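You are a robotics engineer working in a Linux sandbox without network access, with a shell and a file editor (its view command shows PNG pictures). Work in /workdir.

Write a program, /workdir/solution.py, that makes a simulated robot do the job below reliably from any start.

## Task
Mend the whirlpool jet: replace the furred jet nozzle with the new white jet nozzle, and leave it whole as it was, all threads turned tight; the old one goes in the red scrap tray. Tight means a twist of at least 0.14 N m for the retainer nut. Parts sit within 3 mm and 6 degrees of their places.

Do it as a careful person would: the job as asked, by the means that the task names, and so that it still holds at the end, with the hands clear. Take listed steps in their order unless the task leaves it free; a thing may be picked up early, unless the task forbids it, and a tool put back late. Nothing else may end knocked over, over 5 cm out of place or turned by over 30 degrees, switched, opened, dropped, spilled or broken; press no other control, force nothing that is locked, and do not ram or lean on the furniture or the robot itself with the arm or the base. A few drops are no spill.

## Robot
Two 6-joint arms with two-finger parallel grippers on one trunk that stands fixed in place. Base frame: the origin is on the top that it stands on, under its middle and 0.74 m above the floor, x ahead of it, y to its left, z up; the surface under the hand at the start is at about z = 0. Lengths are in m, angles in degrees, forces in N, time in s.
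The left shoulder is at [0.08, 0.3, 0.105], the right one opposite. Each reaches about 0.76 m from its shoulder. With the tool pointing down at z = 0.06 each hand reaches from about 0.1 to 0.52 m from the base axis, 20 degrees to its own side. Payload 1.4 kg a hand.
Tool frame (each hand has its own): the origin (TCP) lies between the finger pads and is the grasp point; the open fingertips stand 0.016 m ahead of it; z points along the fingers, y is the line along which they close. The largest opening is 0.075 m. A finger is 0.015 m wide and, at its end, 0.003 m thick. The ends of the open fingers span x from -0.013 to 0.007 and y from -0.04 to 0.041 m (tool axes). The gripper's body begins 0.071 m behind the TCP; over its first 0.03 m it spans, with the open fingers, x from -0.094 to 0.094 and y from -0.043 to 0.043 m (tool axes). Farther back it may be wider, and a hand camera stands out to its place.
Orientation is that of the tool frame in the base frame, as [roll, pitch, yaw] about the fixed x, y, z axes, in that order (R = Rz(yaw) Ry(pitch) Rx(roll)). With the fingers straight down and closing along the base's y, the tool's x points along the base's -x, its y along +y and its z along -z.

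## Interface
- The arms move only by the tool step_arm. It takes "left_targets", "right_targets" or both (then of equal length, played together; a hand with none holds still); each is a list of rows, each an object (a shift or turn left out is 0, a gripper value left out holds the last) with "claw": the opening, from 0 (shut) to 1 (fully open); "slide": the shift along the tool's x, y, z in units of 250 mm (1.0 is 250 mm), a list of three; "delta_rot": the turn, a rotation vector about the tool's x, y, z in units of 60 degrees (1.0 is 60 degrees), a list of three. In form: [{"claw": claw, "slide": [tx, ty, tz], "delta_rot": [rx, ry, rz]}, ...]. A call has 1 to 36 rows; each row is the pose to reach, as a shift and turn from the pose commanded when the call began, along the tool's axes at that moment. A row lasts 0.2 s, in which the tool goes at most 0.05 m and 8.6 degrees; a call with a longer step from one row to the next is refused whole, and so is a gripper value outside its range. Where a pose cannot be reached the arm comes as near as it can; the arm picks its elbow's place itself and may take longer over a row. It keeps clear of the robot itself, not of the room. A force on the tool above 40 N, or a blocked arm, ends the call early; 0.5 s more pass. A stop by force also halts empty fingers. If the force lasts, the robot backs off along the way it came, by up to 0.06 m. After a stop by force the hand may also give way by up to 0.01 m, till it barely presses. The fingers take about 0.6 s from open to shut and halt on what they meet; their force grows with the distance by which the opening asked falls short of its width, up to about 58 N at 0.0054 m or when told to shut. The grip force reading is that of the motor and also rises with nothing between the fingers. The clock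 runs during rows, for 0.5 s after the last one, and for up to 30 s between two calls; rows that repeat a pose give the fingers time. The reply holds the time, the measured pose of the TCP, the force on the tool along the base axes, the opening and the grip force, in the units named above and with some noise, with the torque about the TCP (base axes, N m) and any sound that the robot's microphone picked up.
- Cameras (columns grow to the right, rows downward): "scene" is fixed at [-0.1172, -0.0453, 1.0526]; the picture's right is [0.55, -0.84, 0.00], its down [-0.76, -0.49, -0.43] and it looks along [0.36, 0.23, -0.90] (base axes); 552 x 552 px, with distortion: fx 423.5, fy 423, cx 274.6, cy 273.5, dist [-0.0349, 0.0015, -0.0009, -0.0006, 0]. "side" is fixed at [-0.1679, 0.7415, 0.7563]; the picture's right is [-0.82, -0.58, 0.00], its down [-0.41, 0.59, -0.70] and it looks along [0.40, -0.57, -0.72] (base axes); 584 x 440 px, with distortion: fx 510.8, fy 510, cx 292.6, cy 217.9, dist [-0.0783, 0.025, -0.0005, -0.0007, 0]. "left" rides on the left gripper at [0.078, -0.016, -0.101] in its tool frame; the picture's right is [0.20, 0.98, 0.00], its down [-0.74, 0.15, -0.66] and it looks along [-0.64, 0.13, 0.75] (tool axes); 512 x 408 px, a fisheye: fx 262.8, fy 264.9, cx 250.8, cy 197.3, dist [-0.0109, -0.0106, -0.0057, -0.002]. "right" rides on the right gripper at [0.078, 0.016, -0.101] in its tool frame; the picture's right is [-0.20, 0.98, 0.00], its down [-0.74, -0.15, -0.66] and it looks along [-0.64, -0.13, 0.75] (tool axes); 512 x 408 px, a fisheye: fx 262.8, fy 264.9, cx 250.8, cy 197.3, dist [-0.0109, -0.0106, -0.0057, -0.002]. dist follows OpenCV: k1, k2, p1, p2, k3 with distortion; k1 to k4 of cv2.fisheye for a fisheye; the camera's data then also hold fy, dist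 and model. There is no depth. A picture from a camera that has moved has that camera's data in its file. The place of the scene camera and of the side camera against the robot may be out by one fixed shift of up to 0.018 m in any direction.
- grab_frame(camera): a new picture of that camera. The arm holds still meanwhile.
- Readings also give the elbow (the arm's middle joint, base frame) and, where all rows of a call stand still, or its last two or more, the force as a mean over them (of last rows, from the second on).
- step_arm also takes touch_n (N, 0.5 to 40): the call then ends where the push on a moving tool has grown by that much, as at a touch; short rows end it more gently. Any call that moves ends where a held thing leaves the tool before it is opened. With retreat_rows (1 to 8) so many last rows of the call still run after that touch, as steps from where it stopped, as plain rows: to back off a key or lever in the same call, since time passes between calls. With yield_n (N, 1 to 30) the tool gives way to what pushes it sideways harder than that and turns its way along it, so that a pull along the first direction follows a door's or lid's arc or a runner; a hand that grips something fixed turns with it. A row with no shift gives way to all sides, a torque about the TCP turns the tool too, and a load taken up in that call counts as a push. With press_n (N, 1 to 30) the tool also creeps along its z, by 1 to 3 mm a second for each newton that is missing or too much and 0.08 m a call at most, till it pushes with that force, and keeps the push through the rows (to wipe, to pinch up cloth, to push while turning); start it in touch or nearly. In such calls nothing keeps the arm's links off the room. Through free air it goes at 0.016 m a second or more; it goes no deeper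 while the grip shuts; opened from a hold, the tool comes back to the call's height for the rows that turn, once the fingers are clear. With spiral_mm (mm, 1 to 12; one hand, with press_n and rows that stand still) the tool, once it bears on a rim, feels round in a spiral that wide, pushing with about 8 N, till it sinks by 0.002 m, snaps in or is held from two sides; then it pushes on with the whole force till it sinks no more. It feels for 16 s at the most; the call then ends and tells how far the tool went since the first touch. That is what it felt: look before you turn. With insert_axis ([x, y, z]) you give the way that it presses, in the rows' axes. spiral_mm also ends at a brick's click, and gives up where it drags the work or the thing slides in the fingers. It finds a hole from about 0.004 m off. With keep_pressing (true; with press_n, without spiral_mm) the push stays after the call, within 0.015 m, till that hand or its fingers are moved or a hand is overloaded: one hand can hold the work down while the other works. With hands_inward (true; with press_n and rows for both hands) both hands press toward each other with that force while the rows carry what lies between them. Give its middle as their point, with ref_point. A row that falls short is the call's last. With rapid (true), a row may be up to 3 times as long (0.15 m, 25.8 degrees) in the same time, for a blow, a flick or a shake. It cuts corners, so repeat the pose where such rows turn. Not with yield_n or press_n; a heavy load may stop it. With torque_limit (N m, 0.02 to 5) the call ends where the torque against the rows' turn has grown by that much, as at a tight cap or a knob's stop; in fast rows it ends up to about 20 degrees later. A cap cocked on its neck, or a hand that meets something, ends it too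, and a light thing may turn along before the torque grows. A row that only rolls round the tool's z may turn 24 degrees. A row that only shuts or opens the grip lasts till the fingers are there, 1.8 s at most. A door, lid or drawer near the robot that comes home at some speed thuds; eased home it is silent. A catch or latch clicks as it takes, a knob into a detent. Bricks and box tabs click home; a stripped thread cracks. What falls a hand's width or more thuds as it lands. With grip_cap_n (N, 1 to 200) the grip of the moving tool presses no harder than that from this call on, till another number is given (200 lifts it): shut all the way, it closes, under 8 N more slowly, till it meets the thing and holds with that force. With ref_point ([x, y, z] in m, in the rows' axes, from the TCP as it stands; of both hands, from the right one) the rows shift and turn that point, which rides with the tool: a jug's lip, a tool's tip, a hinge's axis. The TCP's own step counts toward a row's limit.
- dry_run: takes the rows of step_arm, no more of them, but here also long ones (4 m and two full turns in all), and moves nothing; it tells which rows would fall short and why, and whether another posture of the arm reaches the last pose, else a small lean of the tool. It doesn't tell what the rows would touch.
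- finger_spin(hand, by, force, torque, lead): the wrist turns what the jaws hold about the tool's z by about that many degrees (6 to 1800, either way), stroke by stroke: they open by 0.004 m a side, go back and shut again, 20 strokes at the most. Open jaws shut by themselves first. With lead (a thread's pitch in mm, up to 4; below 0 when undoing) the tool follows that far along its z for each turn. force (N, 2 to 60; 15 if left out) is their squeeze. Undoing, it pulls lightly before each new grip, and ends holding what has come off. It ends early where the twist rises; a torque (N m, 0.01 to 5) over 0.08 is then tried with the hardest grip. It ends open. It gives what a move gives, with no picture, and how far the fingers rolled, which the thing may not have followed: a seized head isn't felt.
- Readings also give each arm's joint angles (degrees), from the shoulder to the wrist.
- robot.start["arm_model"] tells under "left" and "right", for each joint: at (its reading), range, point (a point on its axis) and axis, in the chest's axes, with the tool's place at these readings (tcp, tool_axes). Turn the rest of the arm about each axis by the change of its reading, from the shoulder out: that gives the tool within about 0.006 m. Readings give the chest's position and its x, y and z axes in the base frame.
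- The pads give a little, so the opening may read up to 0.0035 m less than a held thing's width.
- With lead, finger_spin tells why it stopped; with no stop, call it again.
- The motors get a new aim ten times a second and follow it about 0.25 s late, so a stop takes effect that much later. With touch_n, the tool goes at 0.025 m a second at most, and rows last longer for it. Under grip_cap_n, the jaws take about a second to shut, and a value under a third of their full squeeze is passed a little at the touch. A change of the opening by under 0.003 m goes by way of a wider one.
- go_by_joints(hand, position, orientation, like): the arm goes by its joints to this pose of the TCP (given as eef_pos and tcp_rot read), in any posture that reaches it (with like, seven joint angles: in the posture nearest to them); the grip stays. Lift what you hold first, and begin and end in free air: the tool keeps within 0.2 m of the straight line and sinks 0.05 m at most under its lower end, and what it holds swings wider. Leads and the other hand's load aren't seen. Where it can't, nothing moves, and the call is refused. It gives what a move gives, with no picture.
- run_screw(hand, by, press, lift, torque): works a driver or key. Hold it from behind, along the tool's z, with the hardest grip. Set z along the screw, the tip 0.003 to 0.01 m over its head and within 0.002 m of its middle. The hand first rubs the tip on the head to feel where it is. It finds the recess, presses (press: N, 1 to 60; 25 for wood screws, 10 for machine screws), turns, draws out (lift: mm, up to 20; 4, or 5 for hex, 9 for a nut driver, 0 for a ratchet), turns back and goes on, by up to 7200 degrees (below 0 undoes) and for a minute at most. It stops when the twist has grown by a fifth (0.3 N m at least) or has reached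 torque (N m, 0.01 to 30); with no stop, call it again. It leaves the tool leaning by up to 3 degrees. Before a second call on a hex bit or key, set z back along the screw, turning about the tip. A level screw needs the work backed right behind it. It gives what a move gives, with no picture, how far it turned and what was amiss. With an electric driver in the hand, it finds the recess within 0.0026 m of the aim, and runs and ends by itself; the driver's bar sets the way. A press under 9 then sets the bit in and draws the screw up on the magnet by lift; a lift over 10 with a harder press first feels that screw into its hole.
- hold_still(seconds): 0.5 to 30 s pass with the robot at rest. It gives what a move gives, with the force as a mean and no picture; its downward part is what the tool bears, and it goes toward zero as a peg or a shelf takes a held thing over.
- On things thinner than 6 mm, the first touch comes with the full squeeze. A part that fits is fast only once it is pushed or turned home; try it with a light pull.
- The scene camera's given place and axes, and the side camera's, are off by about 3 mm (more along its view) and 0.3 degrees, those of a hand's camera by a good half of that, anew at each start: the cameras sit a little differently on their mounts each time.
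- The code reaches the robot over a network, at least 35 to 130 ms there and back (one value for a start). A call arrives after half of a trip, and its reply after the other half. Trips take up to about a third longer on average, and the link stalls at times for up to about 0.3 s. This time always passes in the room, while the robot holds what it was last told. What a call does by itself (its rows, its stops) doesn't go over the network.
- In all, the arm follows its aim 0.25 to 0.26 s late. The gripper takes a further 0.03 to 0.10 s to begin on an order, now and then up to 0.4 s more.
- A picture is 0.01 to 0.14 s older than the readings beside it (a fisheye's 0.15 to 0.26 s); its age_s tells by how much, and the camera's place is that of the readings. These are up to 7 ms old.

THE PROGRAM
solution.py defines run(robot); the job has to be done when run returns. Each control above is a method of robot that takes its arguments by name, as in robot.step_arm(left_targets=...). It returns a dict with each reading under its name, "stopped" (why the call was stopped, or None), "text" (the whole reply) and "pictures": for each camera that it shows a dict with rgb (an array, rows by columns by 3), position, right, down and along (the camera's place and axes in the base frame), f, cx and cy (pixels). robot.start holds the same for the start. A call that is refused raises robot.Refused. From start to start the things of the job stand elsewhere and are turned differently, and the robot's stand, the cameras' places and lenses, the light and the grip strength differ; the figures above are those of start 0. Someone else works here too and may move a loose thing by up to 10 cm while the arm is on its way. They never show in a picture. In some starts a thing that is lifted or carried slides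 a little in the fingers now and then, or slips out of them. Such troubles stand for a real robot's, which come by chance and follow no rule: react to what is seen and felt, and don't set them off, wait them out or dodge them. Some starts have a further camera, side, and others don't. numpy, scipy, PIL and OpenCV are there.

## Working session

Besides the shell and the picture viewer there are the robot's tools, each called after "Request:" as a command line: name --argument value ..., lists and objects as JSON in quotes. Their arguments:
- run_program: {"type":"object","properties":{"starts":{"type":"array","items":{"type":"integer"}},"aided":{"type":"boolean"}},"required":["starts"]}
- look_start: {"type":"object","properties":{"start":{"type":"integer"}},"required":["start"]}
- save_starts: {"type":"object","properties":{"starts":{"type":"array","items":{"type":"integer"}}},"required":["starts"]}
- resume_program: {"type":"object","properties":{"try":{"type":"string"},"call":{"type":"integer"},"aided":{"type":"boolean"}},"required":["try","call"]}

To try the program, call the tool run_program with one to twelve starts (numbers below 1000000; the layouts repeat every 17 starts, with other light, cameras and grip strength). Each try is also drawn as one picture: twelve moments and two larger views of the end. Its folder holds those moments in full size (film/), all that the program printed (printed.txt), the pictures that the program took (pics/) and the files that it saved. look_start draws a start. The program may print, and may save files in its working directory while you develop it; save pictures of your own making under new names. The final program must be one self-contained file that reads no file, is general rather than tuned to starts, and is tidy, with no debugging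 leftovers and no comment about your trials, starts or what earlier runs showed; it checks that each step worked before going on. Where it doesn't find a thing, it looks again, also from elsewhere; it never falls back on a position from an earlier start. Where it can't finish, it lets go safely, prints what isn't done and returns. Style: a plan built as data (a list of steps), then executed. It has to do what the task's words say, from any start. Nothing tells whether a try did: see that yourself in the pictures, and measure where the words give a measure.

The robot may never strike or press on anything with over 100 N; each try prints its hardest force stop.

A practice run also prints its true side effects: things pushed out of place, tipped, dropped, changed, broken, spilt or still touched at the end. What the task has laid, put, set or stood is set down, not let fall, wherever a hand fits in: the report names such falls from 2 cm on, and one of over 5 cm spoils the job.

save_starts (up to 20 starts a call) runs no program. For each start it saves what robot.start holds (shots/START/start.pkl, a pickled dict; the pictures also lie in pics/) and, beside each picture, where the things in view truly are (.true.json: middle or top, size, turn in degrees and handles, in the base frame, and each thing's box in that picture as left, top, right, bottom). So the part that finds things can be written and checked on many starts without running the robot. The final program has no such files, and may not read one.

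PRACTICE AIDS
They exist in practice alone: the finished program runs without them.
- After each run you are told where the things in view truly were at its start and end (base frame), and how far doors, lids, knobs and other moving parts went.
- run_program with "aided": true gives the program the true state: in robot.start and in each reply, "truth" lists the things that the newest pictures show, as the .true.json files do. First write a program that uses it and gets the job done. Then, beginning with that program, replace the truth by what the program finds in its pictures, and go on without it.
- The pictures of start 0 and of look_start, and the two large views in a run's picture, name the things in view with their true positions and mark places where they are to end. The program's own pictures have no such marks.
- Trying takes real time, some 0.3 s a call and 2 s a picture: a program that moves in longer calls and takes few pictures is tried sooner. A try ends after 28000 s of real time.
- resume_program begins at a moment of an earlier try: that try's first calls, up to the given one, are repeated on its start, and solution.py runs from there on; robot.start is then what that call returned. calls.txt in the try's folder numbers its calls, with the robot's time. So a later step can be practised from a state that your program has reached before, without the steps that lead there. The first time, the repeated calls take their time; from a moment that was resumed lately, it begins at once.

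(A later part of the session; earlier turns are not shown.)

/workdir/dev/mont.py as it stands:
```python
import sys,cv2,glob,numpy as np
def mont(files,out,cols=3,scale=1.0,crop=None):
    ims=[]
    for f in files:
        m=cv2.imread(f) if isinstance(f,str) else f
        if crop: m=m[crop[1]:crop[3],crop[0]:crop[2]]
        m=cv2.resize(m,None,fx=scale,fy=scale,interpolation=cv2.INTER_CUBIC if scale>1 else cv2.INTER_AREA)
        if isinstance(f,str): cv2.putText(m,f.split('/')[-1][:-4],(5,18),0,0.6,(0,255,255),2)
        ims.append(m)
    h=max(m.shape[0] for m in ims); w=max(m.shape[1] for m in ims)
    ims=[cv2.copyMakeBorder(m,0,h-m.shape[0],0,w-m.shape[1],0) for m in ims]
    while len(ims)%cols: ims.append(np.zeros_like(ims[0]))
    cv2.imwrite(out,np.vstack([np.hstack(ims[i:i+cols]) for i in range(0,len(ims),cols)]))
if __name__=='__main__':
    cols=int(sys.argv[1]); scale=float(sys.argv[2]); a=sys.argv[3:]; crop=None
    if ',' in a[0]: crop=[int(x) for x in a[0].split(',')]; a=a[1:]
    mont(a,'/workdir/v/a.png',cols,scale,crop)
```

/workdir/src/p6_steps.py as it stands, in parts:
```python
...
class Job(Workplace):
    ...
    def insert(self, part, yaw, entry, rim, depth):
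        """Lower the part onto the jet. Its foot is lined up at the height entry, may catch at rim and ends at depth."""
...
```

Request:
run_program --starts '[109,110,111,112,113,114,115,116]' --aided false

```text
start 109: the program ran to its end; ended at 633 s after 509 calls; force stops 0; side effects: none; picture: runs/042_start109/film.png
truly, at the start (base frame, m): white jet nozzle middle [0.349, 0.127, 0.018], turned 0.0 degrees; retainer nut middle [0.28, 0.137, 0.074], turned -90.0 degrees; chrome trim ring middle [0.28, 0.137, 0.073], turned -90.0 degrees; furred jet nozzle middle [0.28, 0.137, 0.083], turned -90.0 degrees; jet scrap top [0.26, 0.284, 0.004], turned -94.0 degrees; red scrap tray middle [0.26, 0.284, 0.013], turned -94.0 degrees; white mosaic tile middle [0.358, -0.238, 0.006], turned -87.0 degrees; green mosaic tile middle [0.438, -0.238, 0.006], turned -88.0 degrees; green mosaic tile middle [0.278, -0.238, 0.006], turned -95.0 degrees; blue mosaic tile middle [0.358, -0.153, 0.006], turned -86.0 degrees; blue mosaic tile middle [0.438, -0.153, 0.006], turned -92.0 degrees; drain leaflet middle [0.594, -0.393, 0.133], turned -90.0 degrees; white mosaic tile middle [0.278, -0.153, 0.006], turned -93.0 degrees; drain cover middle [0.41, -0.483, 0.004], turned -90.0 degrees; spacer block middle [0.195, -0.253, 0.007], turned 0.0 degrees; spacer block middle [0.195, -0.353, 0.007], turned 0.0 degrees
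truly, at the end (base frame, m): white jet nozzle middle [0.281, 0.137, 0.083], turned -5.0 degrees; retainer nut middle [0.28, 0.137, 0.074], turned -29.0 degrees; chrome trim ring middle [0.28, 0.137, 0.073], turned -119.0 degrees; furred jet nozzle middle [0.256, 0.284, 0.022], turned -57.0 degrees; jet scrap top [0.26, 0.284, 0.004], turned -94.0 degrees; white mosaic tile middle [0.358, -0.238, 0.006], turned -87.0 degrees; green mosaic tile middle [0.438, -0.238, 0.006], turned -88.0 degrees; green mosaic tile middle [0.278, -0.238, 0.006], turned -95.0 degrees; blue mosaic tile middle [0.358, -0.153, 0.006], turned -86.0 degrees; blue mosaic tile middle [0.438, -0.153, 0.006], turned -92.0 degrees; red scrap tray middle [0.26, 0.284, 0.013], turned -94.0 degrees; drain leaflet middle [0.594, -0.393, 0.133], turned -90.0 degrees; white mosaic tile middle [0.278, -0.153, 0.006], turned -93.0 degrees; drain cover middle [0.41, -0.483, 0.004], turned -90.0 degrees; jet leaflet middle [0.506, 0.12, 0.133], turned -81.0 degrees; spacer block middle [0.195, -0.253, 0.007], turned 0.0 degrees

start 110: the program ran to its end; ended at 604 s after 479 calls; force stops 0; side effects: none; picture: runs/042_start110/film.png
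truly, at the start (base frame, m): white jet nozzle middle [0.252, 0.084, 0.018], turned -63.0 degrees; chrome trim ring middle [0.23, 0.287, 0.073], turned -90.0 degrees; furred jet nozzle middle [0.23, 0.287, 0.083], turned -90.0 degrees; jet scrap top [0.225, 0.439, 0.004], turned -74.0 degrees; jet leaflet middle [0.5, 0.282, 0.133], turned -80.0 degrees; drain cover middle [0.36, -0.333, 0.004], turned -90.0 degrees; drain leaflet middle [0.544, -0.243, 0.133], turned -90.0 degrees; green mosaic tile middle [0.388, -0.088, 0.006], turned -88.0 degrees; white mosaic tile middle [0.308, -0.088, 0.006], turned -87.0 degrees; red scrap tray middle [0.225, 0.439, 0.013], turned -74.0 degrees; green mosaic tile middle [0.228, -0.088, 0.006], turned -95.0 degrees; spacer block middle [0.145, -0.203, 0.007], turned 0.0 degrees; blue mosaic tile middle [0.388, -0.003, 0.006], turned -92.0 degrees; blue mosaic tile middle [0.308, -0.003, 0.006], turned -86.0 degrees; spacer block middle [0.145, -0.103, 0.007], turned 0.0 degrees; white mosaic tile middle [0.228, -0.003, 0.006], turned -93.0 degrees
truly, at the end (base frame, m): white jet nozzle middle [0.23, 0.287, 0.083], turned -21.0 degrees; retainer nut middle [0.23, 0.287, 0.074], turned -13.0 degrees; chrome trim ring middle [0.23, 0.287, 0.073], turned -82.0 degrees; furred jet nozzle middle [0.224, 0.435, 0.022], turned -110.0 degrees; jet scrap top [0.225, 0.439, 0.004], turned -74.0 degrees; drain cover middle [0.36, -0.333, 0.004], turned -90.0 degrees; drain leaflet middle [0.544, -0.243, 0.133], turned -90.0 degrees; red scrap tray middle [0.225, 0.439, 0.013], turned -74.0 degrees; green mosaic tile middle [0.388, -0.088, 0.006], turned -88.0 degrees; white mosaic tile middle [0.308, -0.088, 0.006], turned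 -87.0 degrees; jet leaflet middle [0.5, 0.282, 0.133], turned -80.0 degrees; green mosaic tile middle [0.228, -0.088, 0.006], turned -95.0 degrees; spacer block middle [0.145, -0.203, 0.007], turned 0.0 degrees; blue mosaic tile middle [0.388, -0.003, 0.006], turned -92.0 degrees; blue mosaic tile middle [0.308, -0.003, 0.006], turned -86.0 degrees; white mosaic tile middle [0.228, -0.003, 0.006], turned -93.0 degrees

start 111: the program ran to its end; ended at 636 s after 522 calls; force stops 0; side effects: none; picture: runs/042_start111/film.png
truly, at the start (base frame, m): white jet nozzle middle [0.141, 0.162, 0.018], turned -163.0 degrees; chrome trim ring middle [0.23, 0.187, 0.073], turned -90.0 degrees; furred jet nozzle middle [0.23, 0.187, 0.083], turned -90.0 degrees; jet scrap top [0.192, 0.364, 0.004], turned -86.0 degrees; drain leaflet middle [0.544, -0.343, 0.133], turned -90.0 degrees; green mosaic tile middle [0.388, -0.188, 0.006], turned -88.0 degrees; jet leaflet middle [0.505, 0.18, 0.133], turned -84.0 degrees; white mosaic tile middle [0.308, -0.188, 0.006], turned -87.0 degrees; drain cover middle [0.36, -0.433, 0.004], turned -90.0 degrees; blue mosaic tile middle [0.388, -0.103, 0.006], turned -92.0 degrees; green mosaic tile middle [0.228, -0.188, 0.006], turned -95.0 degrees; blue mosaic tile middle [0.308, -0.103, 0.006], turned -86.0 degrees; red scrap tray middle [0.192, 0.364, 0.013], turned -86.0 degrees; spacer block middle [0.145, -0.303, 0.007], turned 0.0 degrees; white mosaic tile middle [0.228, -0.103, 0.006], turned -93.0 degrees; spacer block middle [0.145, -0.203, 0.007], turned 0.0 degrees
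truly, at the end (base frame, m): white jet nozzle middle [0.231, 0.187, 0.083], turned -28.0 degrees; retainer nut middle [0.23, 0.187, 0.074], turned -34.0 degrees; chrome trim ring middle [0.23, 0.187, 0.073], turned -85.0 degrees; furred jet nozzle middle [0.193, 0.365, 0.022], turned -83.0 degrees; jet scrap top [0.192, 0.364, 0.004], turned -86.0 degrees; drain leaflet middle [0.544, -0.343, 0.133], turned -90.0 degrees; green mosaic tile middle [0.388, -0.188, 0.006], turned -88.0 degrees; white mosaic tile middle [0.308, -0.188, 0.006], turned -87.0 degrees; drain cover middle [0.36, -0.433, 0.004], turned -90.0 degrees; blue mosaic tile middle [0.388, -0.103, 0.006], turned -92.0 degrees; green mosaic tile middle [0.228, -0.188, 0.006], turned -95.0 degrees; red scrap tray middle [0.192, 0.364, 0.013], turned -86.0 degrees; blue mosaic tile middle [0.308, -0.103, 0.006], turned -86.0 degrees; jet leaflet middle [0.505, 0.18, 0.133], turned -84.0 degrees; spacer block middle [0.145, -0.303, 0.007], turned 0.0 degrees; white mosaic tile middle [0.228, -0.103, 0.006], turned -93.0 degrees

start 112: the program ran to its end; ended at 657 s after 562 calls; force stops 0; side effects: none; picture: runs/042_start112/film.png
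truly, at the start (base frame, m): white jet nozzle middle [0.193, 0.018, 0.018], turned -137.0 degrees; retainer nut middle [0.28, 0.137, 0.074], turned -90.0 degrees; chrome trim ring middle [0.28, 0.137, 0.073], turned -90.0 degrees; furred jet nozzle middle [0.28, 0.137, 0.083], turned -90.0 degrees; jet scrap top [0.241, 0.311, 0.004], turned -95.0 degrees; green mosaic tile middle [0.438, -0.238, 0.006], turned -88.0 degrees; white mosaic tile middle [0.358, -0.238, 0.006], turned -87.0 degrees; green mosaic tile middle [0.278, -0.238, 0.006], turned -95.0 degrees; red scrap tray middle [0.241, 0.311, 0.013], turned -95.0 degrees; blue mosaic tile middle [0.438, -0.153, 0.006], turned -92.0 degrees; blue mosaic tile middle [0.358, -0.153, 0.006], turned -86.0 degrees; drain leaflet middle [0.594, -0.393, 0.133], turned -90.0 degrees; white mosaic tile middle [0.278, -0.153, 0.006], turned -93.0 degrees; jet leaflet middle [0.557, 0.129, 0.133], turned -99.0 degrees; drain cover middle [0.41, -0.483, 0.004], turned -90.0 degrees; spacer block middle [0.195, -0.253, 0.007], turned 0.0 degrees
truly, at the end (base frame, m): white jet nozzle middle [0.281, 0.137, 0.083], turned -109.0 degrees; retainer nut middle [0.28, 0.137, 0.074], turned -26.0 degrees; chrome trim ring middle [0.28, 0.137, 0.073], turned -88.0 degrees; furred jet nozzle middle [0.237, 0.314, 0.022], turned -75.0 degrees; jet scrap top [0.241, 0.311, 0.004], turned -95.0 degrees; white mosaic tile middle [0.358, -0.238, 0.006], turned -87.0 degrees; green mosaic tile middle [0.438, -0.238, 0.006], turned -88.0 degrees; green mosaic tile middle [0.278, -0.238, 0.006], turned -95.0 degrees; blue mosaic tile middle [0.358, -0.153, 0.006], turned -86.0 degrees; blue mosaic tile middle [0.438, -0.153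, 0.006], turned -92.0 degrees; drain leaflet middle [0.594, -0.393, 0.133], turned -90.0 degrees; white mosaic tile middle [0.278, -0.153, 0.006], turned -93.0 degrees; drain cover middle [0.41, -0.483, 0.004], turned -90.0 degrees; red scrap tray middle [0.241, 0.311, 0.013], turned -95.0 degrees; spacer block middle [0.195, -0.253, 0.007], turned 0.0 degrees; spacer block middle [0.195, -0.353, 0.007], turned 0.0 degrees

start 113: the program ran to its end; ended at 611 s after 483 calls; force stops 0; side effects: none; picture: runs/042_start113/film.png
truly, at the start (base frame, m): white jet nozzle middle [0.165, 0.381, 0.018], turned -139.0 degrees; retainer nut middle [0.28, 0.337, 0.074], turned -90.0 degrees; chrome trim ring middle [0.28, 0.337, 0.073], turned -90.0 degrees; furred jet nozzle middle [0.28, 0.337, 0.083], turned -90.0 degrees; jet scrap top [0.2, 0.5, 0.004], turned -79.0 degrees; drain cover middle [0.41, -0.283, 0.004], turned -90.0 degrees; jet leaflet middle [0.582, 0.311, 0.133], turned -86.0 degrees; drain leaflet middle [0.594, -0.193, 0.133], turned -90.0 degrees; spacer block middle [0.195, -0.153, 0.007], turned 0.0 degrees; blue mosaic tile middle [0.358, 0.047, 0.006], turned -86.0 degrees; blue mosaic tile middle [0.438, 0.047, 0.006], turned -92.0 degrees; green mosaic tile middle [0.438, -0.038, 0.006], turned -88.0 degrees; white mosaic tile middle [0.358, -0.038, 0.006], turned -87.0 degrees; white mosaic tile middle [0.278, 0.047, 0.006], turned -93.0 degrees; red scrap tray middle [0.2, 0.5, 0.013], turned -79.0 degrees; green mosaic tile middle [0.278, -0.038, 0.006], turned -95.0 degrees
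truly, at the end (base frame, m): white jet nozzle middle [0.28, 0.337, 0.083], turned 161.0 degrees; retainer nut middle [0.28, 0.337, 0.074], turned -64.0 degrees; chrome trim ring middle [0.28, 0.337, 0.073], turned -91.0 degrees; furred jet nozzle middle [0.182, 0.496, 0.022], turned -152.0 degrees; jet scrap top [0.2, 0.5, 0.004], turned -79.0 degrees; drain cover middle [0.41, -0.283, 0.004], turned -90.0 degrees; drain leaflet middle [0.594, -0.193, 0.133], turned -90.0 degrees; red scrap tray middle [0.2, 0.5, 0.013], turned -79.0 degrees; spacer block middle [0.195, -0.153, 0.007], turned 0.0 degrees; green mosaic tile middle [0.438, -0.038, 0.006], turned -88.0 degrees; white mosaic tile middle [0.358, -0.038, 0.006], turned -87.0 degrees; jet leaflet middle [0.582, 0.311, 0.133], turned -86.0 degrees; green mosaic tile middle [0.278, -0.038, 0.006], turned -95.0 degrees; white mosaic tile middle [0.278, 0.047, 0.006], turned -93.0 degrees; hair basket middle [0.2, 0.047, 0.023], turned -90.0 degrees; spacer block middle [0.195, -0.053, 0.007], turned 0.0 degrees

start 114: the program ran to its end; ended at 634 s after 524 calls; force stops 0; side effects: none; picture: runs/042_start114/film.png
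truly, at the start (base frame, m): white jet nozzle middle [0.194, -0.006, 0.018], turned 42.0 degrees; retainer nut middle [0.23, 0.187, 0.074], turned -90.0 degrees; chrome trim ring middle [0.23, 0.187, 0.073], turned -90.0 degrees; furred jet nozzle middle [0.23, 0.187, 0.083], turned -90.0 degrees; jet scrap top [0.24, 0.34, 0.004], turned -101.0 degrees; red scrap tray middle [0.24, 0.34, 0.013], turned -101.0 degrees; drain leaflet middle [0.544, -0.343, 0.133], turned -90.0 degrees; green mosaic tile middle [0.388, -0.188, 0.006], turned -88.0 degrees; white mosaic tile middle [0.308, -0.188, 0.006], turned -87.0 degrees; drain cover middle [0.36, -0.433, 0.004], turned -90.0 degrees; jet leaflet middle [0.492, 0.183, 0.133], turned -83.0 degrees; blue mosaic tile middle [0.388, -0.103, 0.006], turned -92.0 degrees; green mosaic tile middle [0.228, -0.188, 0.006], turned -95.0 degrees; blue mosaic tile middle [0.308, -0.103, 0.006], turned -86.0 degrees; spacer block middle [0.145, -0.303, 0.007], turned 0.0 degrees; white mosaic tile middle [0.228, -0.103, 0.006], turned -93.0 degrees
truly, at the end (base frame, m): white jet nozzle middle [0.23, 0.187, 0.083], turned 75.0 degrees; retainer nut middle [0.23, 0.187, 0.074], turned 81.0 degrees; chrome trim ring middle [0.23, 0.187, 0.073], turned -90.0 degrees; furred jet nozzle middle [0.243, 0.34, 0.022], turned -34.0 degrees; jet scrap top [0.24, 0.34, 0.004], turned -101.0 degrees; drain leaflet middle [0.544, -0.343, 0.133], turned -90.0 degrees; green mosaic tile middle [0.388, -0.188, 0.006], turned -88.0 degrees; white mosaic tile middle [0.308, -0.188, 0.006], turned -87.0 degrees; drain cover middle [0.36, -0.433, 0.004], turned -90.0 degrees; red scrap tray middle [0.24, 0.34, 0.013], turned -101.0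 degrees; blue mosaic tile middle [0.388, -0.103, 0.006], turned -92.0 degrees; green mosaic tile middle [0.228, -0.188, 0.006], turned -95.0 degrees; blue mosaic tile middle [0.308, -0.103, 0.006], turned -86.0 degrees; jet leaflet middle [0.492, 0.183, 0.133], turned -83.0 degrees; spacer block middle [0.145, -0.303, 0.007], turned 0.0 degrees; white mosaic tile middle [0.228, -0.103, 0.006], turned -93.0 degrees

start 115: the program ran to its end; ended at 631 s after 509 calls; force stops 0; side effects: none; picture: runs/042_start115/film.png
truly, at the start (base frame, m): white jet nozzle middle [0.145, 0.164, 0.018], turned -60.0 degrees; retainer nut middle [0.23, 0.287, 0.074], turned -90.0 degrees; chrome trim ring middle [0.23, 0.287, 0.073], turned -90.0 degrees; furred jet nozzle middle [0.23, 0.287, 0.083], turned -90.0 degrees; jet scrap top [0.171, 0.446, 0.004], turned -97.0 degrees; drain cover middle [0.36, -0.333, 0.004], turned -90.0 degrees; drain leaflet middle [0.544, -0.243, 0.133], turned -90.0 degrees; jet leaflet middle [0.468, 0.277, 0.133], turned -92.0 degrees; red scrap tray middle [0.171, 0.446, 0.013], turned -97.0 degrees; green mosaic tile middle [0.388, -0.088, 0.006], turned -88.0 degrees; white mosaic tile middle [0.308, -0.088, 0.006], turned -87.0 degrees; green mosaic tile middle [0.228, -0.088, 0.006], turned -95.0 degrees; spacer block middle [0.145, -0.203, 0.007], turned 0.0 degrees; blue mosaic tile middle [0.388, -0.003, 0.006], turned -92.0 degrees; blue mosaic tile middle [0.308, -0.003, 0.006], turned -86.0 degrees; white mosaic tile middle [0.228, -0.003, 0.006], turned -93.0 degrees
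truly, at the end (base frame, m): white jet nozzle middle [0.23, 0.287, 0.083], turned -26.0 degrees; retainer nut middle [0.23, 0.287, 0.074], turned -37.0 degrees; chrome trim ring middle [0.23, 0.287, 0.073], turned -90.0 degrees; furred jet nozzle middle [0.172, 0.444, 0.022], turned -122.0 degrees; jet scrap top [0.171, 0.446, 0.004], turned -97.0 degrees; drain cover middle [0.36, -0.333, 0.004], turned -90.0 degrees; drain leaflet middle [0.544, -0.243, 0.133], turned -90.0 degrees; red scrap tray middle [0.171, 0.446, 0.013], turned -97.0 degrees; green mosaic tile middle [0.388, -0.088, 0.006], turned -88.0 degrees; jet leaflet middle [0.468, 0.277, 0.133], turned -92.0 degrees; white mosaic tile middle [0.308, -0.088, 0.006], turned -87.0 degrees; green mosaic tile middle [0.228, -0.088, 0.006], turned -95.0 degrees; spacer block middle [0.145, -0.203, 0.007], turned 0.0 degrees; blue mosaic tile middle [0.388, -0.003, 0.006], turned -92.0 degrees; blue mosaic tile middle [0.308, -0.003, 0.006], turned -86.0 degrees; white mosaic tile middle [0.228, -0.003, 0.006], turned -93.0 degrees

start 116: the program ran to its end; ended at 678 s after 533 calls; force stops 0; side effects: none; picture: runs/042_start116/film.png
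truly, at the start (base frame, m): white jet nozzle middle [0.149, 0.02, 0.018], turned 107.0 degrees; retainer nut middle [0.28, 0.137, 0.074], turned -90.0 degrees; chrome trim ring middle [0.28, 0.137, 0.073], turned -90.0 degrees; furred jet nozzle middle [0.28, 0.137, 0.083], turned -90.0 degrees; jet scrap top [0.243, 0.308, 0.004], turned -78.0 degrees; white mosaic tile middle [0.358, -0.238, 0.006], turned -87.0 degrees; green mosaic tile middle [0.438, -0.238, 0.006], turned -88.0 degrees; green mosaic tile middle [0.278, -0.238, 0.006], turned -95.0 degrees; blue mosaic tile middle [0.358, -0.153, 0.006], turned -86.0 degrees; blue mosaic tile middle [0.438, -0.153, 0.006], turned -92.0 degrees; red scrap tray middle [0.243, 0.308, 0.013], turned -78.0 degrees; drain leaflet middle [0.594, -0.393, 0.133], turned -90.0 degrees; white mosaic tile middle [0.278, -0.153, 0.006], turned -93.0 degrees; drain cover middle [0.41, -0.483, 0.004], turned -90.0 degrees; jet leaflet middle [0.526, 0.098, 0.133], turned -89.0 degrees; spacer block middle [0.195, -0.253, 0.007], turned 0.0 degrees
truly, at the end (base frame, m): white jet nozzle middle [0.281, 0.137, 0.083], turned 142.0 degrees; retainer nut middle [0.28, 0.137, 0.074], turned -22.0 degrees; chrome trim ring middle [0.28, 0.137, 0.073], turned -99.0 degrees; furred jet nozzle middle [0.247, 0.307, 0.022], turned -49.0 degrees; jet scrap top [0.243, 0.308, 0.004], turned -78.0 degrees; white mosaic tile middle [0.358, -0.238, 0.006], turned -87.0 degrees; green mosaic tile middle [0.438, -0.238, 0.006], turned -88.0 degrees; green mosaic tile middle [0.278, -0.238, 0.006], turned -95.0 degrees; blue mosaic tile middle [0.358, -0.153, 0.006], turned -86.0 degrees; blue mosaic tile middle [0.438, -0.153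, 0.006], turned -92.0 degrees; drain leaflet middle [0.594, -0.393, 0.133], turned -90.0 degrees; white mosaic tile middle [0.278, -0.153, 0.006], turned -93.0 degrees; drain cover middle [0.41, -0.483, 0.004], turned -90.0 degrees; red scrap tray middle [0.243, 0.308, 0.013], turned -78.0 degrees; spacer block middle [0.195, -0.253, 0.007], turned 0.0 degrees; spacer block middle [0.195, -0.353, 0.007], turned 0.0 degrees
```

```bash
cd /workdir; for d in runs/042_start*; do echo "$d: $(cat $d/printed.txt | tr '\n' '|')"; done; head -5 runs/042_start109/calls.txt; tail -3 runs/042_start109/calls.txt; ls runs/042_start109 runs/042_start109/film
```

```text
runs/042_start109: 
runs/042_start110: 
runs/042_start111: 
runs/042_start112: 
runs/042_start113: 
runs/042_start114: 
runs/042_start115: 
runs/042_start116: 
1 0.5 s dry_run
2 0.8 s dry_run
3 0.8 s dry_run
4 3.0 s step_arm
5 3.0 s dry_run
507 630.8 s grab_frame
508 631.2 s dry_run
509 633.4 s step_arm
runs/042_start109:
calls.txt
film
film.png
pics
printed.txt
solution.py

runs/042_start109/film:
00_0s.png
01_21s.png
02_55s.png
03_80s.png
04_117s.png
05_150s.png
06_218s.png
07_272s.png
08_373s.png
09_461s.png
10_601s.png
11_633s.png
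```

View /workdir/runs/042_start113/film.png

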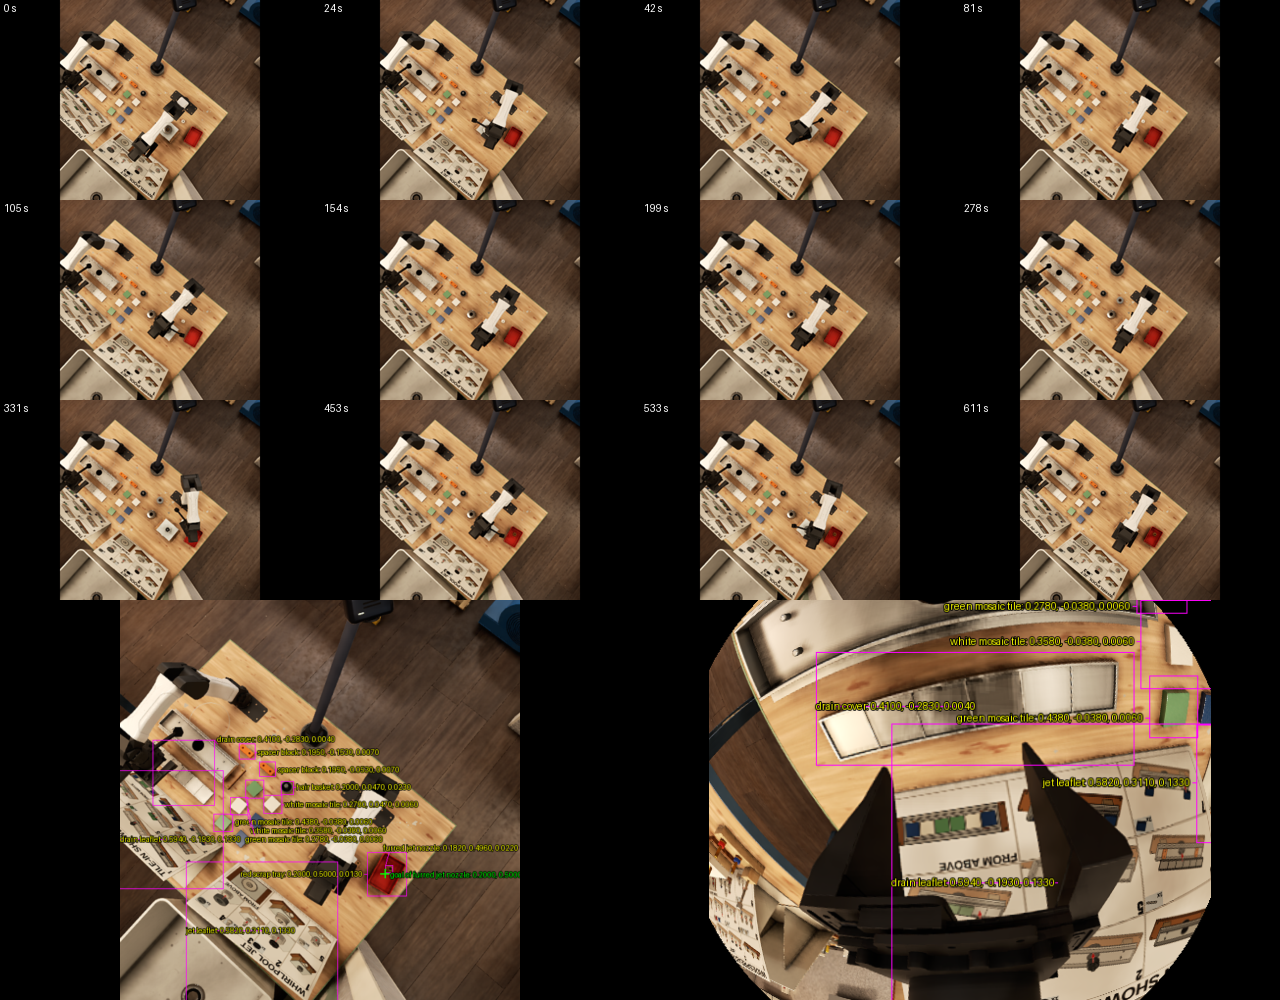

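Request:
run_program --starts '[117,118,119,120,121,122,123,124,125]' --aided false

```text
start 117: the program ran to its end; ended at 621 s after 504 calls; force stops 0; side effects: none; picture: runs/043_start117/film.png
truly, at the start (base frame, m): white jet nozzle middle [0.265, 0.009, 0.018], turned 176.0 degrees; chrome trim ring middle [0.28, 0.137, 0.073], turned -90.0 degrees; furred jet nozzle middle [0.28, 0.137, 0.083], turned -90.0 degrees; jet scrap top [0.235, 0.286, 0.004], turned -59.0 degrees; white mosaic tile middle [0.358, -0.238, 0.006], turned -87.0 degrees; green mosaic tile middle [0.438, -0.238, 0.006], turned -88.0 degrees; green mosaic tile middle [0.278, -0.238, 0.006], turned -95.0 degrees; blue mosaic tile middle [0.358, -0.153, 0.006], turned -86.0 degrees; blue mosaic tile middle [0.438, -0.153, 0.006], turned -92.0 degrees; jet leaflet middle [0.515, 0.136, 0.133], turned -88.0 degrees; red scrap tray middle [0.235, 0.286, 0.013], turned -59.0 degrees; drain leaflet middle [0.594, -0.393, 0.133], turned -90.0 degrees; white mosaic tile middle [0.278, -0.153, 0.006], turned -93.0 degrees; drain cover middle [0.41, -0.483, 0.004], turned -90.0 degrees; spacer block middle [0.195, -0.253, 0.007], turned 0.0 degrees; spacer block middle [0.195, -0.353, 0.007], turned 0.0 degrees
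truly, at the end (base frame, m): white jet nozzle middle [0.28, 0.137, 0.083], turned -166.0 degrees; retainer nut middle [0.28, 0.137, 0.074], turned -17.0 degrees; chrome trim ring middle [0.28, 0.137, 0.073], turned -95.0 degrees; furred jet nozzle middle [0.237, 0.288, 0.022], turned -55.0 degrees; jet scrap top [0.235, 0.286, 0.004], turned -59.0 degrees; white mosaic tile middle [0.358, -0.238, 0.006], turned -87.0 degrees; green mosaic tile middle [0.438, -0.238, 0.006], turned -88.0 degrees; green mosaic tile middle [0.278, -0.238, 0.006], turned -95.0 degrees; blue mosaic tile middle [0.358, -0.153, 0.006], turned -86.0 degrees; blue mosaic tile middle [0.438, -0.153, 0.006], turned -92.0 degrees; drain leaflet middle [0.594, -0.393, 0.133], turned -90.0 degrees; red scrap tray middle [0.235, 0.286, 0.013], turned -59.0 degrees; white mosaic tile middle [0.278, -0.153, 0.006], turned -93.0 degrees; drain cover middle [0.41, -0.483, 0.004], turned -90.0 degrees; jet leaflet middle [0.515, 0.136, 0.133], turned -88.0 degrees; spacer block middle [0.195, -0.253, 0.007], turned 0.0 degrees

start 118: the program ran to its end; ended at 627 s after 512 calls; force stops 0; side effects: none; picture: runs/043_start118/film.png
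truly, at the start (base frame, m): white jet nozzle middle [0.205, 0.165, 0.018], turned 177.0 degrees; chrome trim ring middle [0.28, 0.137, 0.073], turned -90.0 degrees; furred jet nozzle middle [0.28, 0.137, 0.083], turned -90.0 degrees; jet scrap top [0.093, 0.137, 0.004], turned -19.0 degrees; green mosaic tile middle [0.438, -0.238, 0.006], turned -88.0 degrees; white mosaic tile middle [0.358, -0.238, 0.006], turned -87.0 degrees; green mosaic tile middle [0.278, -0.238, 0.006], turned -95.0 degrees; blue mosaic tile middle [0.438, -0.153, 0.006], turned -92.0 degrees; blue mosaic tile middle [0.358, -0.153, 0.006], turned -86.0 degrees; drain leaflet middle [0.594, -0.393, 0.133], turned -90.0 degrees; white mosaic tile middle [0.278, -0.153, 0.006], turned -93.0 degrees; drain cover middle [0.41, -0.483, 0.004], turned -90.0 degrees; spacer block middle [0.195, -0.253, 0.007], turned 0.0 degrees; jet leaflet middle [0.572, 0.122, 0.133], turned -90.0 degrees; spacer block middle [0.195, -0.353, 0.007], turned 0.0 degrees; hair basket middle [0.2, -0.153, 0.023], turned -90.0 degrees
truly, at the end (base frame, m): white jet nozzle middle [0.28, 0.138, 0.083], turned -80.0 degrees; retainer nut middle [0.28, 0.137, 0.074], turned -22.0 degrees; chrome trim ring middle [0.28, 0.137, 0.073], turned -90.0 degrees; furred jet nozzle middle [0.094, 0.14, 0.022], turned -121.0 degrees; jet scrap top [0.093, 0.137, 0.004], turned -19.0 degrees; green mosaic tile middle [0.438, -0.238, 0.006], turned -88.0 degrees; white mosaic tile middle [0.358, -0.238, 0.006], turned -87.0 degrees; green mosaic tile middle [0.278, -0.238, 0.006], turned -95.0 degrees; blue mosaic tile middle [0.438, -0.153, 0.006], turned -92.0 degrees; blue mosaic tile middle [0.358, -0.153, 0.006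], turned -86.0 degrees; drain leaflet middle [0.594, -0.393, 0.133], turned -90.0 degrees; white mosaic tile middle [0.278, -0.153, 0.006], turned -93.0 degrees; drain cover middle [0.41, -0.483, 0.004], turned -90.0 degrees; spacer block middle [0.195, -0.253, 0.007], turned 0.0 degrees; red scrap tray middle [0.093, 0.137, 0.013], turned -19.0 degrees; spacer block middle [0.195, -0.353, 0.007], turned 0.0 degrees

start 119: the program ran to its end; ended at 802 s after 635 calls; force stops 0; side effects: none; picture: runs/043_start119/film.png
truly, at the start (base frame, m): white jet nozzle middle [0.115, 0.183, 0.018], turned -78.0 degrees; chrome trim ring middle [0.23, 0.287, 0.073], turned -90.0 degrees; furred jet nozzle middle [0.23, 0.287, 0.083], turned -90.0 degrees; jet scrap top [0.152, 0.442, 0.004], turned -107.0 degrees; jet leaflet middle [0.509, 0.281, 0.133], turned -98.0 degrees; drain cover middle [0.36, -0.333, 0.004], turned -90.0 degrees; drain leaflet middle [0.544, -0.243, 0.133], turned -90.0 degrees; green mosaic tile middle [0.388, -0.088, 0.006], turned -88.0 degrees; white mosaic tile middle [0.308, -0.088, 0.006], turned -87.0 degrees; green mosaic tile middle [0.228, -0.088, 0.006], turned -95.0 degrees; spacer block middle [0.145, -0.203, 0.007], turned 0.0 degrees; red scrap tray middle [0.152, 0.442, 0.013], turned -107.0 degrees; blue mosaic tile middle [0.388, -0.003, 0.006], turned -92.0 degrees; blue mosaic tile middle [0.308, -0.003, 0.006], turned -86.0 degrees; spacer block middle [0.145, -0.103, 0.007], turned 0.0 degrees; white mosaic tile middle [0.228, -0.003, 0.006], turned -93.0 degrees
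truly, at the end (base frame, m): white jet nozzle middle [0.23, 0.287, 0.083], turned -49.0 degrees; retainer nut middle [0.23, 0.287, 0.074], turned -47.0 degrees; chrome trim ring middle [0.23, 0.287, 0.073], turned -89.0 degrees; furred jet nozzle middle [0.172, 0.438, 0.022], turned -125.0 degrees; jet scrap top [0.152, 0.443, 0.004], turned -107.0 degrees; drain cover middle [0.36, -0.333, 0.004], turned -90.0 degrees; drain leaflet middle [0.544, -0.243, 0.133], turned -90.0 degrees; red scrap tray middle [0.152, 0.443, 0.013], turned -107.0 degrees; green mosaic tile middle [0.388, -0.088, 0.006], turned -88.0 degrees; white mosaic tile middle [0.308, -0.088, 0.006], turned -87.0 degrees; jet leaflet middle [0.509, 0.281, 0.133], turned -98.0 degrees; green mosaic tile middle [0.228, -0.088, 0.006], turned -95.0 degrees; spacer block middle [0.145, -0.203, 0.007], turned 0.0 degrees; blue mosaic tile middle [0.388, -0.003, 0.006], turned -92.0 degrees; blue mosaic tile middle [0.308, -0.003, 0.006], turned -86.0 degrees; white mosaic tile middle [0.228, -0.003, 0.006], turned -93.0 degrees
screw the retainer nut on tight: the retainer nut slipped out of the fingers

start 120: the program ran to its end; ended at 618 s after 511 calls; force stops 0; side effects: none; picture: runs/043_start120/film.png
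truly, at the start (base frame, m): white jet nozzle middle [0.346, 0.023, 0.018], turned 143.0 degrees; retainer nut middle [0.28, 0.137, 0.074], turned -90.0 degrees; chrome trim ring middle [0.28, 0.137, 0.073], turned -90.0 degrees; furred jet nozzle middle [0.28, 0.137, 0.083], turned -90.0 degrees; jet scrap top [0.137, 0.053, 0.004], turned -43.0 degrees; white mosaic tile middle [0.358, -0.238, 0.006], turned -87.0 degrees; green mosaic tile middle [0.438, -0.238, 0.006], turned -88.0 degrees; green mosaic tile middle [0.278, -0.238, 0.006], turned -95.0 degrees; blue mosaic tile middle [0.358, -0.153, 0.006], turned -86.0 degrees; blue mosaic tile middle [0.438, -0.153, 0.006], turned -92.0 degrees; drain leaflet middle [0.594, -0.393, 0.133], turned -90.0 degrees; white mosaic tile middle [0.278, -0.153, 0.006], turned -93.0 degrees; jet leaflet middle [0.537, 0.116, 0.133], turned -99.0 degrees; drain cover middle [0.41, -0.483, 0.004], turned -90.0 degrees; spacer block middle [0.195, -0.253, 0.007], turned 0.0 degrees; spacer block middle [0.195, -0.353, 0.007], turned 0.0 degrees
truly, at the end (base frame, m): white jet nozzle middle [0.28, 0.137, 0.083], turned 162.0 degrees; retainer nut middle [0.28, 0.137, 0.074], turned -18.0 degrees; chrome trim ring middle [0.28, 0.137, 0.073], turned -91.0 degrees; furred jet nozzle middle [0.14, 0.054, 0.022], turned -123.0 degrees; jet scrap top [0.136, 0.054, 0.004], turned -43.0 degrees; green mosaic tile middle [0.438, -0.238, 0.006], turned -88.0 degrees; white mosaic tile middle [0.358, -0.238, 0.006], turned -87.0 degrees; green mosaic tile middle [0.278, -0.238, 0.006], turned -95.0 degrees; blue mosaic tile middle [0.438, -0.153, 0.006], turned -92.0 degrees; blue mosaic tile middle [0.358, -0.153, 0.006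], turned -86.0 degrees; drain leaflet middle [0.594, -0.393, 0.133], turned -90.0 degrees; white mosaic tile middle [0.278, -0.153, 0.006], turned -93.0 degrees; drain cover middle [0.41, -0.483, 0.004], turned -90.0 degrees; red scrap tray middle [0.136, 0.054, 0.013], turned -43.0 degrees; spacer block middle [0.195, -0.253, 0.007], turned 0.0 degrees; spacer block middle [0.195, -0.353, 0.007], turned 0.0 degrees

start 121: the program ran to its end; ended at 672 s after 568 calls; force stops 0; side effects: none; picture: runs/043_start121/film.png
truly, at the start (base frame, m): white jet nozzle middle [0.138, 0.248, 0.018], turned 136.0 degrees; chrome trim ring middle [0.23, 0.287, 0.073], turned -90.0 degrees; furred jet nozzle middle [0.23, 0.287, 0.083], turned -90.0 degrees; jet scrap top [0.191, 0.117, 0.004], turned -157.0 degrees; jet leaflet middle [0.517, 0.253, 0.133], turned -92.0 degrees; drain cover middle [0.36, -0.333, 0.004], turned -90.0 degrees; drain leaflet middle [0.544, -0.243, 0.133], turned -90.0 degrees; green mosaic tile middle [0.388, -0.088, 0.006], turned -88.0 degrees; white mosaic tile middle [0.308, -0.088, 0.006], turned -87.0 degrees; red scrap tray middle [0.191, 0.117, 0.013], turned -157.0 degrees; green mosaic tile middle [0.228, -0.088, 0.006], turned -95.0 degrees; spacer block middle [0.145, -0.203, 0.007], turned 0.0 degrees; blue mosaic tile middle [0.388, -0.003, 0.006], turned -92.0 degrees; blue mosaic tile middle [0.308, -0.003, 0.006], turned -86.0 degrees; spacer block middle [0.145, -0.103, 0.007], turned 0.0 degrees; white mosaic tile middle [0.228, -0.003, 0.006], turned -93.0 degrees
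truly, at the end (base frame, m): white jet nozzle middle [0.23, 0.287, 0.083], turned 129.0 degrees; retainer nut middle [0.23, 0.287, 0.074], turned 163.0 degrees; chrome trim ring middle [0.23, 0.287, 0.073], turned -89.0 degrees; furred jet nozzle middle [0.194, 0.117, 0.022], turned -140.0 degrees; jet scrap top [0.191, 0.117, 0.004], turned -157.0 degrees; drain cover middle [0.36, -0.333, 0.004], turned -90.0 degrees; drain leaflet middle [0.544, -0.243, 0.133], turned -90.0 degrees; red scrap tray middle [0.191, 0.117, 0.013], turned -157.0 degrees; green mosaic tile middle [0.388, -0.088, 0.006], turned -88.0 degrees; white mosaic tile middle [0.308, -0.088, 0.006], turned -87.0 degrees; green mosaic tile middle [0.228, -0.088, 0.006], turned -95.0 degrees; spacer block middle [0.145, -0.203, 0.007], turned 0.0 degrees; jet leaflet middle [0.517, 0.253, 0.133], turned -92.0 degrees; blue mosaic tile middle [0.388, -0.003, 0.006], turned -92.0 degrees; blue mosaic tile middle [0.308, -0.003, 0.006], turned -86.0 degrees; white mosaic tile middle [0.228, -0.003, 0.006], turned -93.0 degrees

start 122: the simulator could not run this start; take another

start 123: the program ran to its end; ended at 681 s after 521 calls; force stops 0; side effects: none; picture: runs/043_start123/film.png
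truly, at the start (base frame, m): white jet nozzle middle [0.386, 0.008, 0.018], turned 63.0 degrees; retainer nut middle [0.28, 0.137, 0.074], turned -90.0 degrees; chrome trim ring middle [0.28, 0.137, 0.073], turned -90.0 degrees; furred jet nozzle middle [0.28, 0.137, 0.083], turned -90.0 degrees; jet scrap top [0.251, 0.296, 0.004], turned -102.0 degrees; green mosaic tile middle [0.438, -0.238, 0.006], turned -88.0 degrees; white mosaic tile middle [0.358, -0.238, 0.006], turned -87.0 degrees; green mosaic tile middle [0.278, -0.238, 0.006], turned -95.0 degrees; red scrap tray middle [0.251, 0.296, 0.013], turned -102.0 degrees; blue mosaic tile middle [0.438, -0.153, 0.006], turned -92.0 degrees; blue mosaic tile middle [0.358, -0.153, 0.006], turned -86.0 degrees; drain leaflet middle [0.594, -0.393, 0.133], turned -90.0 degrees; white mosaic tile middle [0.278, -0.153, 0.006], turned -93.0 degrees; drain cover middle [0.41, -0.483, 0.004], turned -90.0 degrees; spacer block middle [0.195, -0.253, 0.007], turned 0.0 degrees; spacer block middle [0.195, -0.353, 0.007], turned 0.0 degrees
truly, at the end (base frame, m): white jet nozzle middle [0.28, 0.137, 0.083], turned 68.0 degrees; retainer nut middle [0.28, 0.137, 0.074], turned -23.0 degrees; chrome trim ring middle [0.28, 0.137, 0.073], turned -96.0 degrees; furred jet nozzle middle [0.249, 0.294, 0.022], turned -54.0 degrees; jet scrap top [0.251, 0.296, 0.004], turned -102.0 degrees; green mosaic tile middle [0.438, -0.238, 0.006], turned -88.0 degrees; white mosaic tile middle [0.358, -0.238, 0.006], turned -87.0 degrees; green mosaic tile middle [0.278, -0.238, 0.006], turned -95.0 degrees; blue mosaic tile middle [0.438, -0.153, 0.006], turned -92.0 degrees; blue mosaic tile middle [0.358, -0.153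, 0.006], turned -86.0 degrees; drain leaflet middle [0.594, -0.393, 0.133], turned -90.0 degrees; white mosaic tile middle [0.278, -0.153, 0.006], turned -93.0 degrees; red scrap tray middle [0.251, 0.296, 0.013], turned -102.0 degrees; drain cover middle [0.41, -0.483, 0.004], turned -90.0 degrees; spacer block middle [0.195, -0.253, 0.007], turned 0.0 degrees; spacer block middle [0.195, -0.353, 0.007], turned 0.0 degrees

start 124: the program ran to its end; ended at 674 s after 575 calls; force stops 0; side effects: none; picture: runs/043_start124/film.png
truly, at the start (base frame, m): white jet nozzle middle [0.15, 0.395, 0.018], turned 64.0 degrees; chrome trim ring middle [0.23, 0.287, 0.073], turned -90.0 degrees; furred jet nozzle middle [0.23, 0.287, 0.083], turned -90.0 degrees; jet scrap top [0.274, 0.433, 0.004], turned -97.0 degrees; jet leaflet middle [0.503, 0.272, 0.133], turned -94.0 degrees; drain cover middle [0.36, -0.333, 0.004], turned -90.0 degrees; drain leaflet middle [0.544, -0.243, 0.133], turned -90.0 degrees; red scrap tray middle [0.274, 0.433, 0.013], turned -97.0 degrees; green mosaic tile middle [0.388, -0.088, 0.006], turned -88.0 degrees; white mosaic tile middle [0.308, -0.088, 0.006], turned -87.0 degrees; green mosaic tile middle [0.228, -0.088, 0.006], turned -95.0 degrees; spacer block middle [0.145, -0.203, 0.007], turned 0.0 degrees; blue mosaic tile middle [0.388, -0.003, 0.006], turned -92.0 degrees; blue mosaic tile middle [0.308, -0.003, 0.006], turned -86.0 degrees; spacer block middle [0.145, -0.103, 0.007], turned 0.0 degrees; white mosaic tile middle [0.228, -0.003, 0.006], turned -93.0 degrees
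truly, at the end (base frame, m): white jet nozzle middle [0.23, 0.287, 0.083], turned 71.0 degrees; retainer nut middle [0.23, 0.287, 0.074], turned -21.0 degrees; chrome trim ring middle [0.23, 0.287, 0.073], turned -89.0 degrees; furred jet nozzle middle [0.277, 0.433, 0.022], turned -94.0 degrees; jet scrap top [0.274, 0.433, 0.004], turned -97.0 degrees; drain cover middle [0.36, -0.333, 0.004], turned -90.0 degrees; drain leaflet middle [0.544, -0.243, 0.133], turned -90.0 degrees; red scrap tray middle [0.274, 0.433, 0.013], turned -97.0 degrees; green mosaic tile middle [0.388, -0.088, 0.006], turned -88.0 degrees; white mosaic tile middle [0.308, -0.088, 0.006], turned -87.0 degrees; jet leaflet middle [0.503, 0.272, 0.133], turned -94.0 degrees; green mosaic tile middle [0.228, -0.088, 0.006], turned -95.0 degrees; spacer block middle [0.145, -0.203, 0.007], turned 0.0 degrees; blue mosaic tile middle [0.388, -0.003, 0.006], turned -92.0 degrees; blue mosaic tile middle [0.308, -0.003, 0.006], turned -86.0 degrees; white mosaic tile middle [0.228, -0.003, 0.006], turned -93.0 degrees

start 125: the program ran to its end; ended at 651 s after 529 calls; force stops 0; side effects: none; picture: runs/043_start125/film.png
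truly, at the start (base frame, m): white jet nozzle middle [0.287, 0.216, 0.018], turned 140.0 degrees; retainer nut middle [0.28, 0.337, 0.074], turned -90.0 degrees; chrome trim ring middle [0.28, 0.337, 0.073], turned -90.0 degrees; furred jet nozzle middle [0.28, 0.337, 0.083], turned -90.0 degrees; jet scrap top [0.212, 0.489, 0.004], turned -95.0 degrees; drain cover middle [0.41, -0.283, 0.004], turned -90.0 degrees; jet leaflet middle [0.524, 0.312, 0.133], turned -93.0 degrees; drain leaflet middle [0.594, -0.193, 0.133], turned -90.0 degrees; spacer block middle [0.195, -0.153, 0.007], turned 0.0 degrees; blue mosaic tile middle [0.358, 0.047, 0.006], turned -86.0 degrees; blue mosaic tile middle [0.438, 0.047, 0.006], turned -92.0 degrees; white mosaic tile middle [0.358, -0.038, 0.006], turned -87.0 degrees; green mosaic tile middle [0.438, -0.038, 0.006], turned -88.0 degrees; red scrap tray middle [0.212, 0.489, 0.013], turned -95.0 degrees; white mosaic tile middle [0.278, 0.047, 0.006], turned -93.0 degrees; green mosaic tile middle [0.278, -0.038, 0.006], turned -95.0 degrees
truly, at the end (base frame, m): white jet nozzle middle [0.28, 0.337, 0.083], turned 174.0 degrees; retainer nut middle [0.28, 0.337, 0.074], turned -10.0 degrees; chrome trim ring middle [0.28, 0.337, 0.073], turned -98.0 degrees; furred jet nozzle middle [0.216, 0.487, 0.022], turned -131.0 degrees; jet scrap top [0.212, 0.489, 0.004], turned -95.0 degrees; drain cover middle [0.41, -0.283, 0.004], turned -90.0 degrees; drain leaflet middle [0.594, -0.193, 0.133], turned -90.0 degrees; red scrap tray middle [0.212, 0.489, 0.013], turned -95.0 degrees; jet leaflet middle [0.524, 0.312, 0.133], turned -93.0 degrees; spacer block middle [0.195, -0.153, 0.007], turned 0.0 degrees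; white mosaic tile middle [0.358, -0.038, 0.006], turned -87.0 degrees; green mosaic tile middle [0.438, -0.038, 0.006], turned -88.0 degrees; green mosaic tile middle [0.278, -0.038, 0.006], turned -95.0 degrees; white mosaic tile middle [0.278, 0.047, 0.006], turned -93.0 degrees; hair basket middle [0.2, 0.047, 0.023], turned -90.0 degrees; spacer block middle [0.195, -0.053, 0.007], turned 0.0 degrees
```

```bash
cd /workdir; for d in runs/043_start*; do echo "$d: $(cat $d/printed.txt 2>/dev/null| tr '\n' '|')"; done; python3 - <<'E'
import json,glob,cv2,sys
import numpy as np
sys.path.insert(0,'dev')
from mont import mont
fs=sorted(glob.glob('/workdir/runs/043_start119/pics/*_left.png'),key=lambda f:int(f.split('/')[-1].split('_')[0]))
print(len(fs),[f.split('/')[-1][:3] for f in fs])
sel=fs[-34:-10]+fs[-1:]
ims=[]
for f in sel:
    m=cv2.imread(f)[40:360,96:416]; m=cv2.resize(m,None,fx=0.75,fy=0.75,interpolation=cv2.INTER_AREA); cv2.putText(m,f.split('/')[-1][:3],(5,18),0,0.55,(0,255,255),2); ims.append(m)
mont(ims,'/workdir/v/a.png',5,1.0)
E
```

```text
runs/043_start117: 
runs/043_start118: 
runs/043_start119: screw the retainer nut on tight: the retainer nut slipped out of the fingers|
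runs/043_start120: 
runs/043_start121: 
runs/043_start123: 
runs/043_start124: 
runs/043_start125: 
60 ['000', '008', '015', '023', '030', '038', '042', '053', '062', '079', '095', '102', '199', '213', '221', '227', '247', '255', '269', '279', '287', '301', '310', '313', '316', '319', '333', '336', '344', '352', '376', '384', '391', '400', '409', '420', '427', '448', '472', '480', '496', '505', '508', '511', '514', '517', '520', '523', '526', '529', '533', '614', '624', '631', '639', '648', '651', '654', '657', '685']
```

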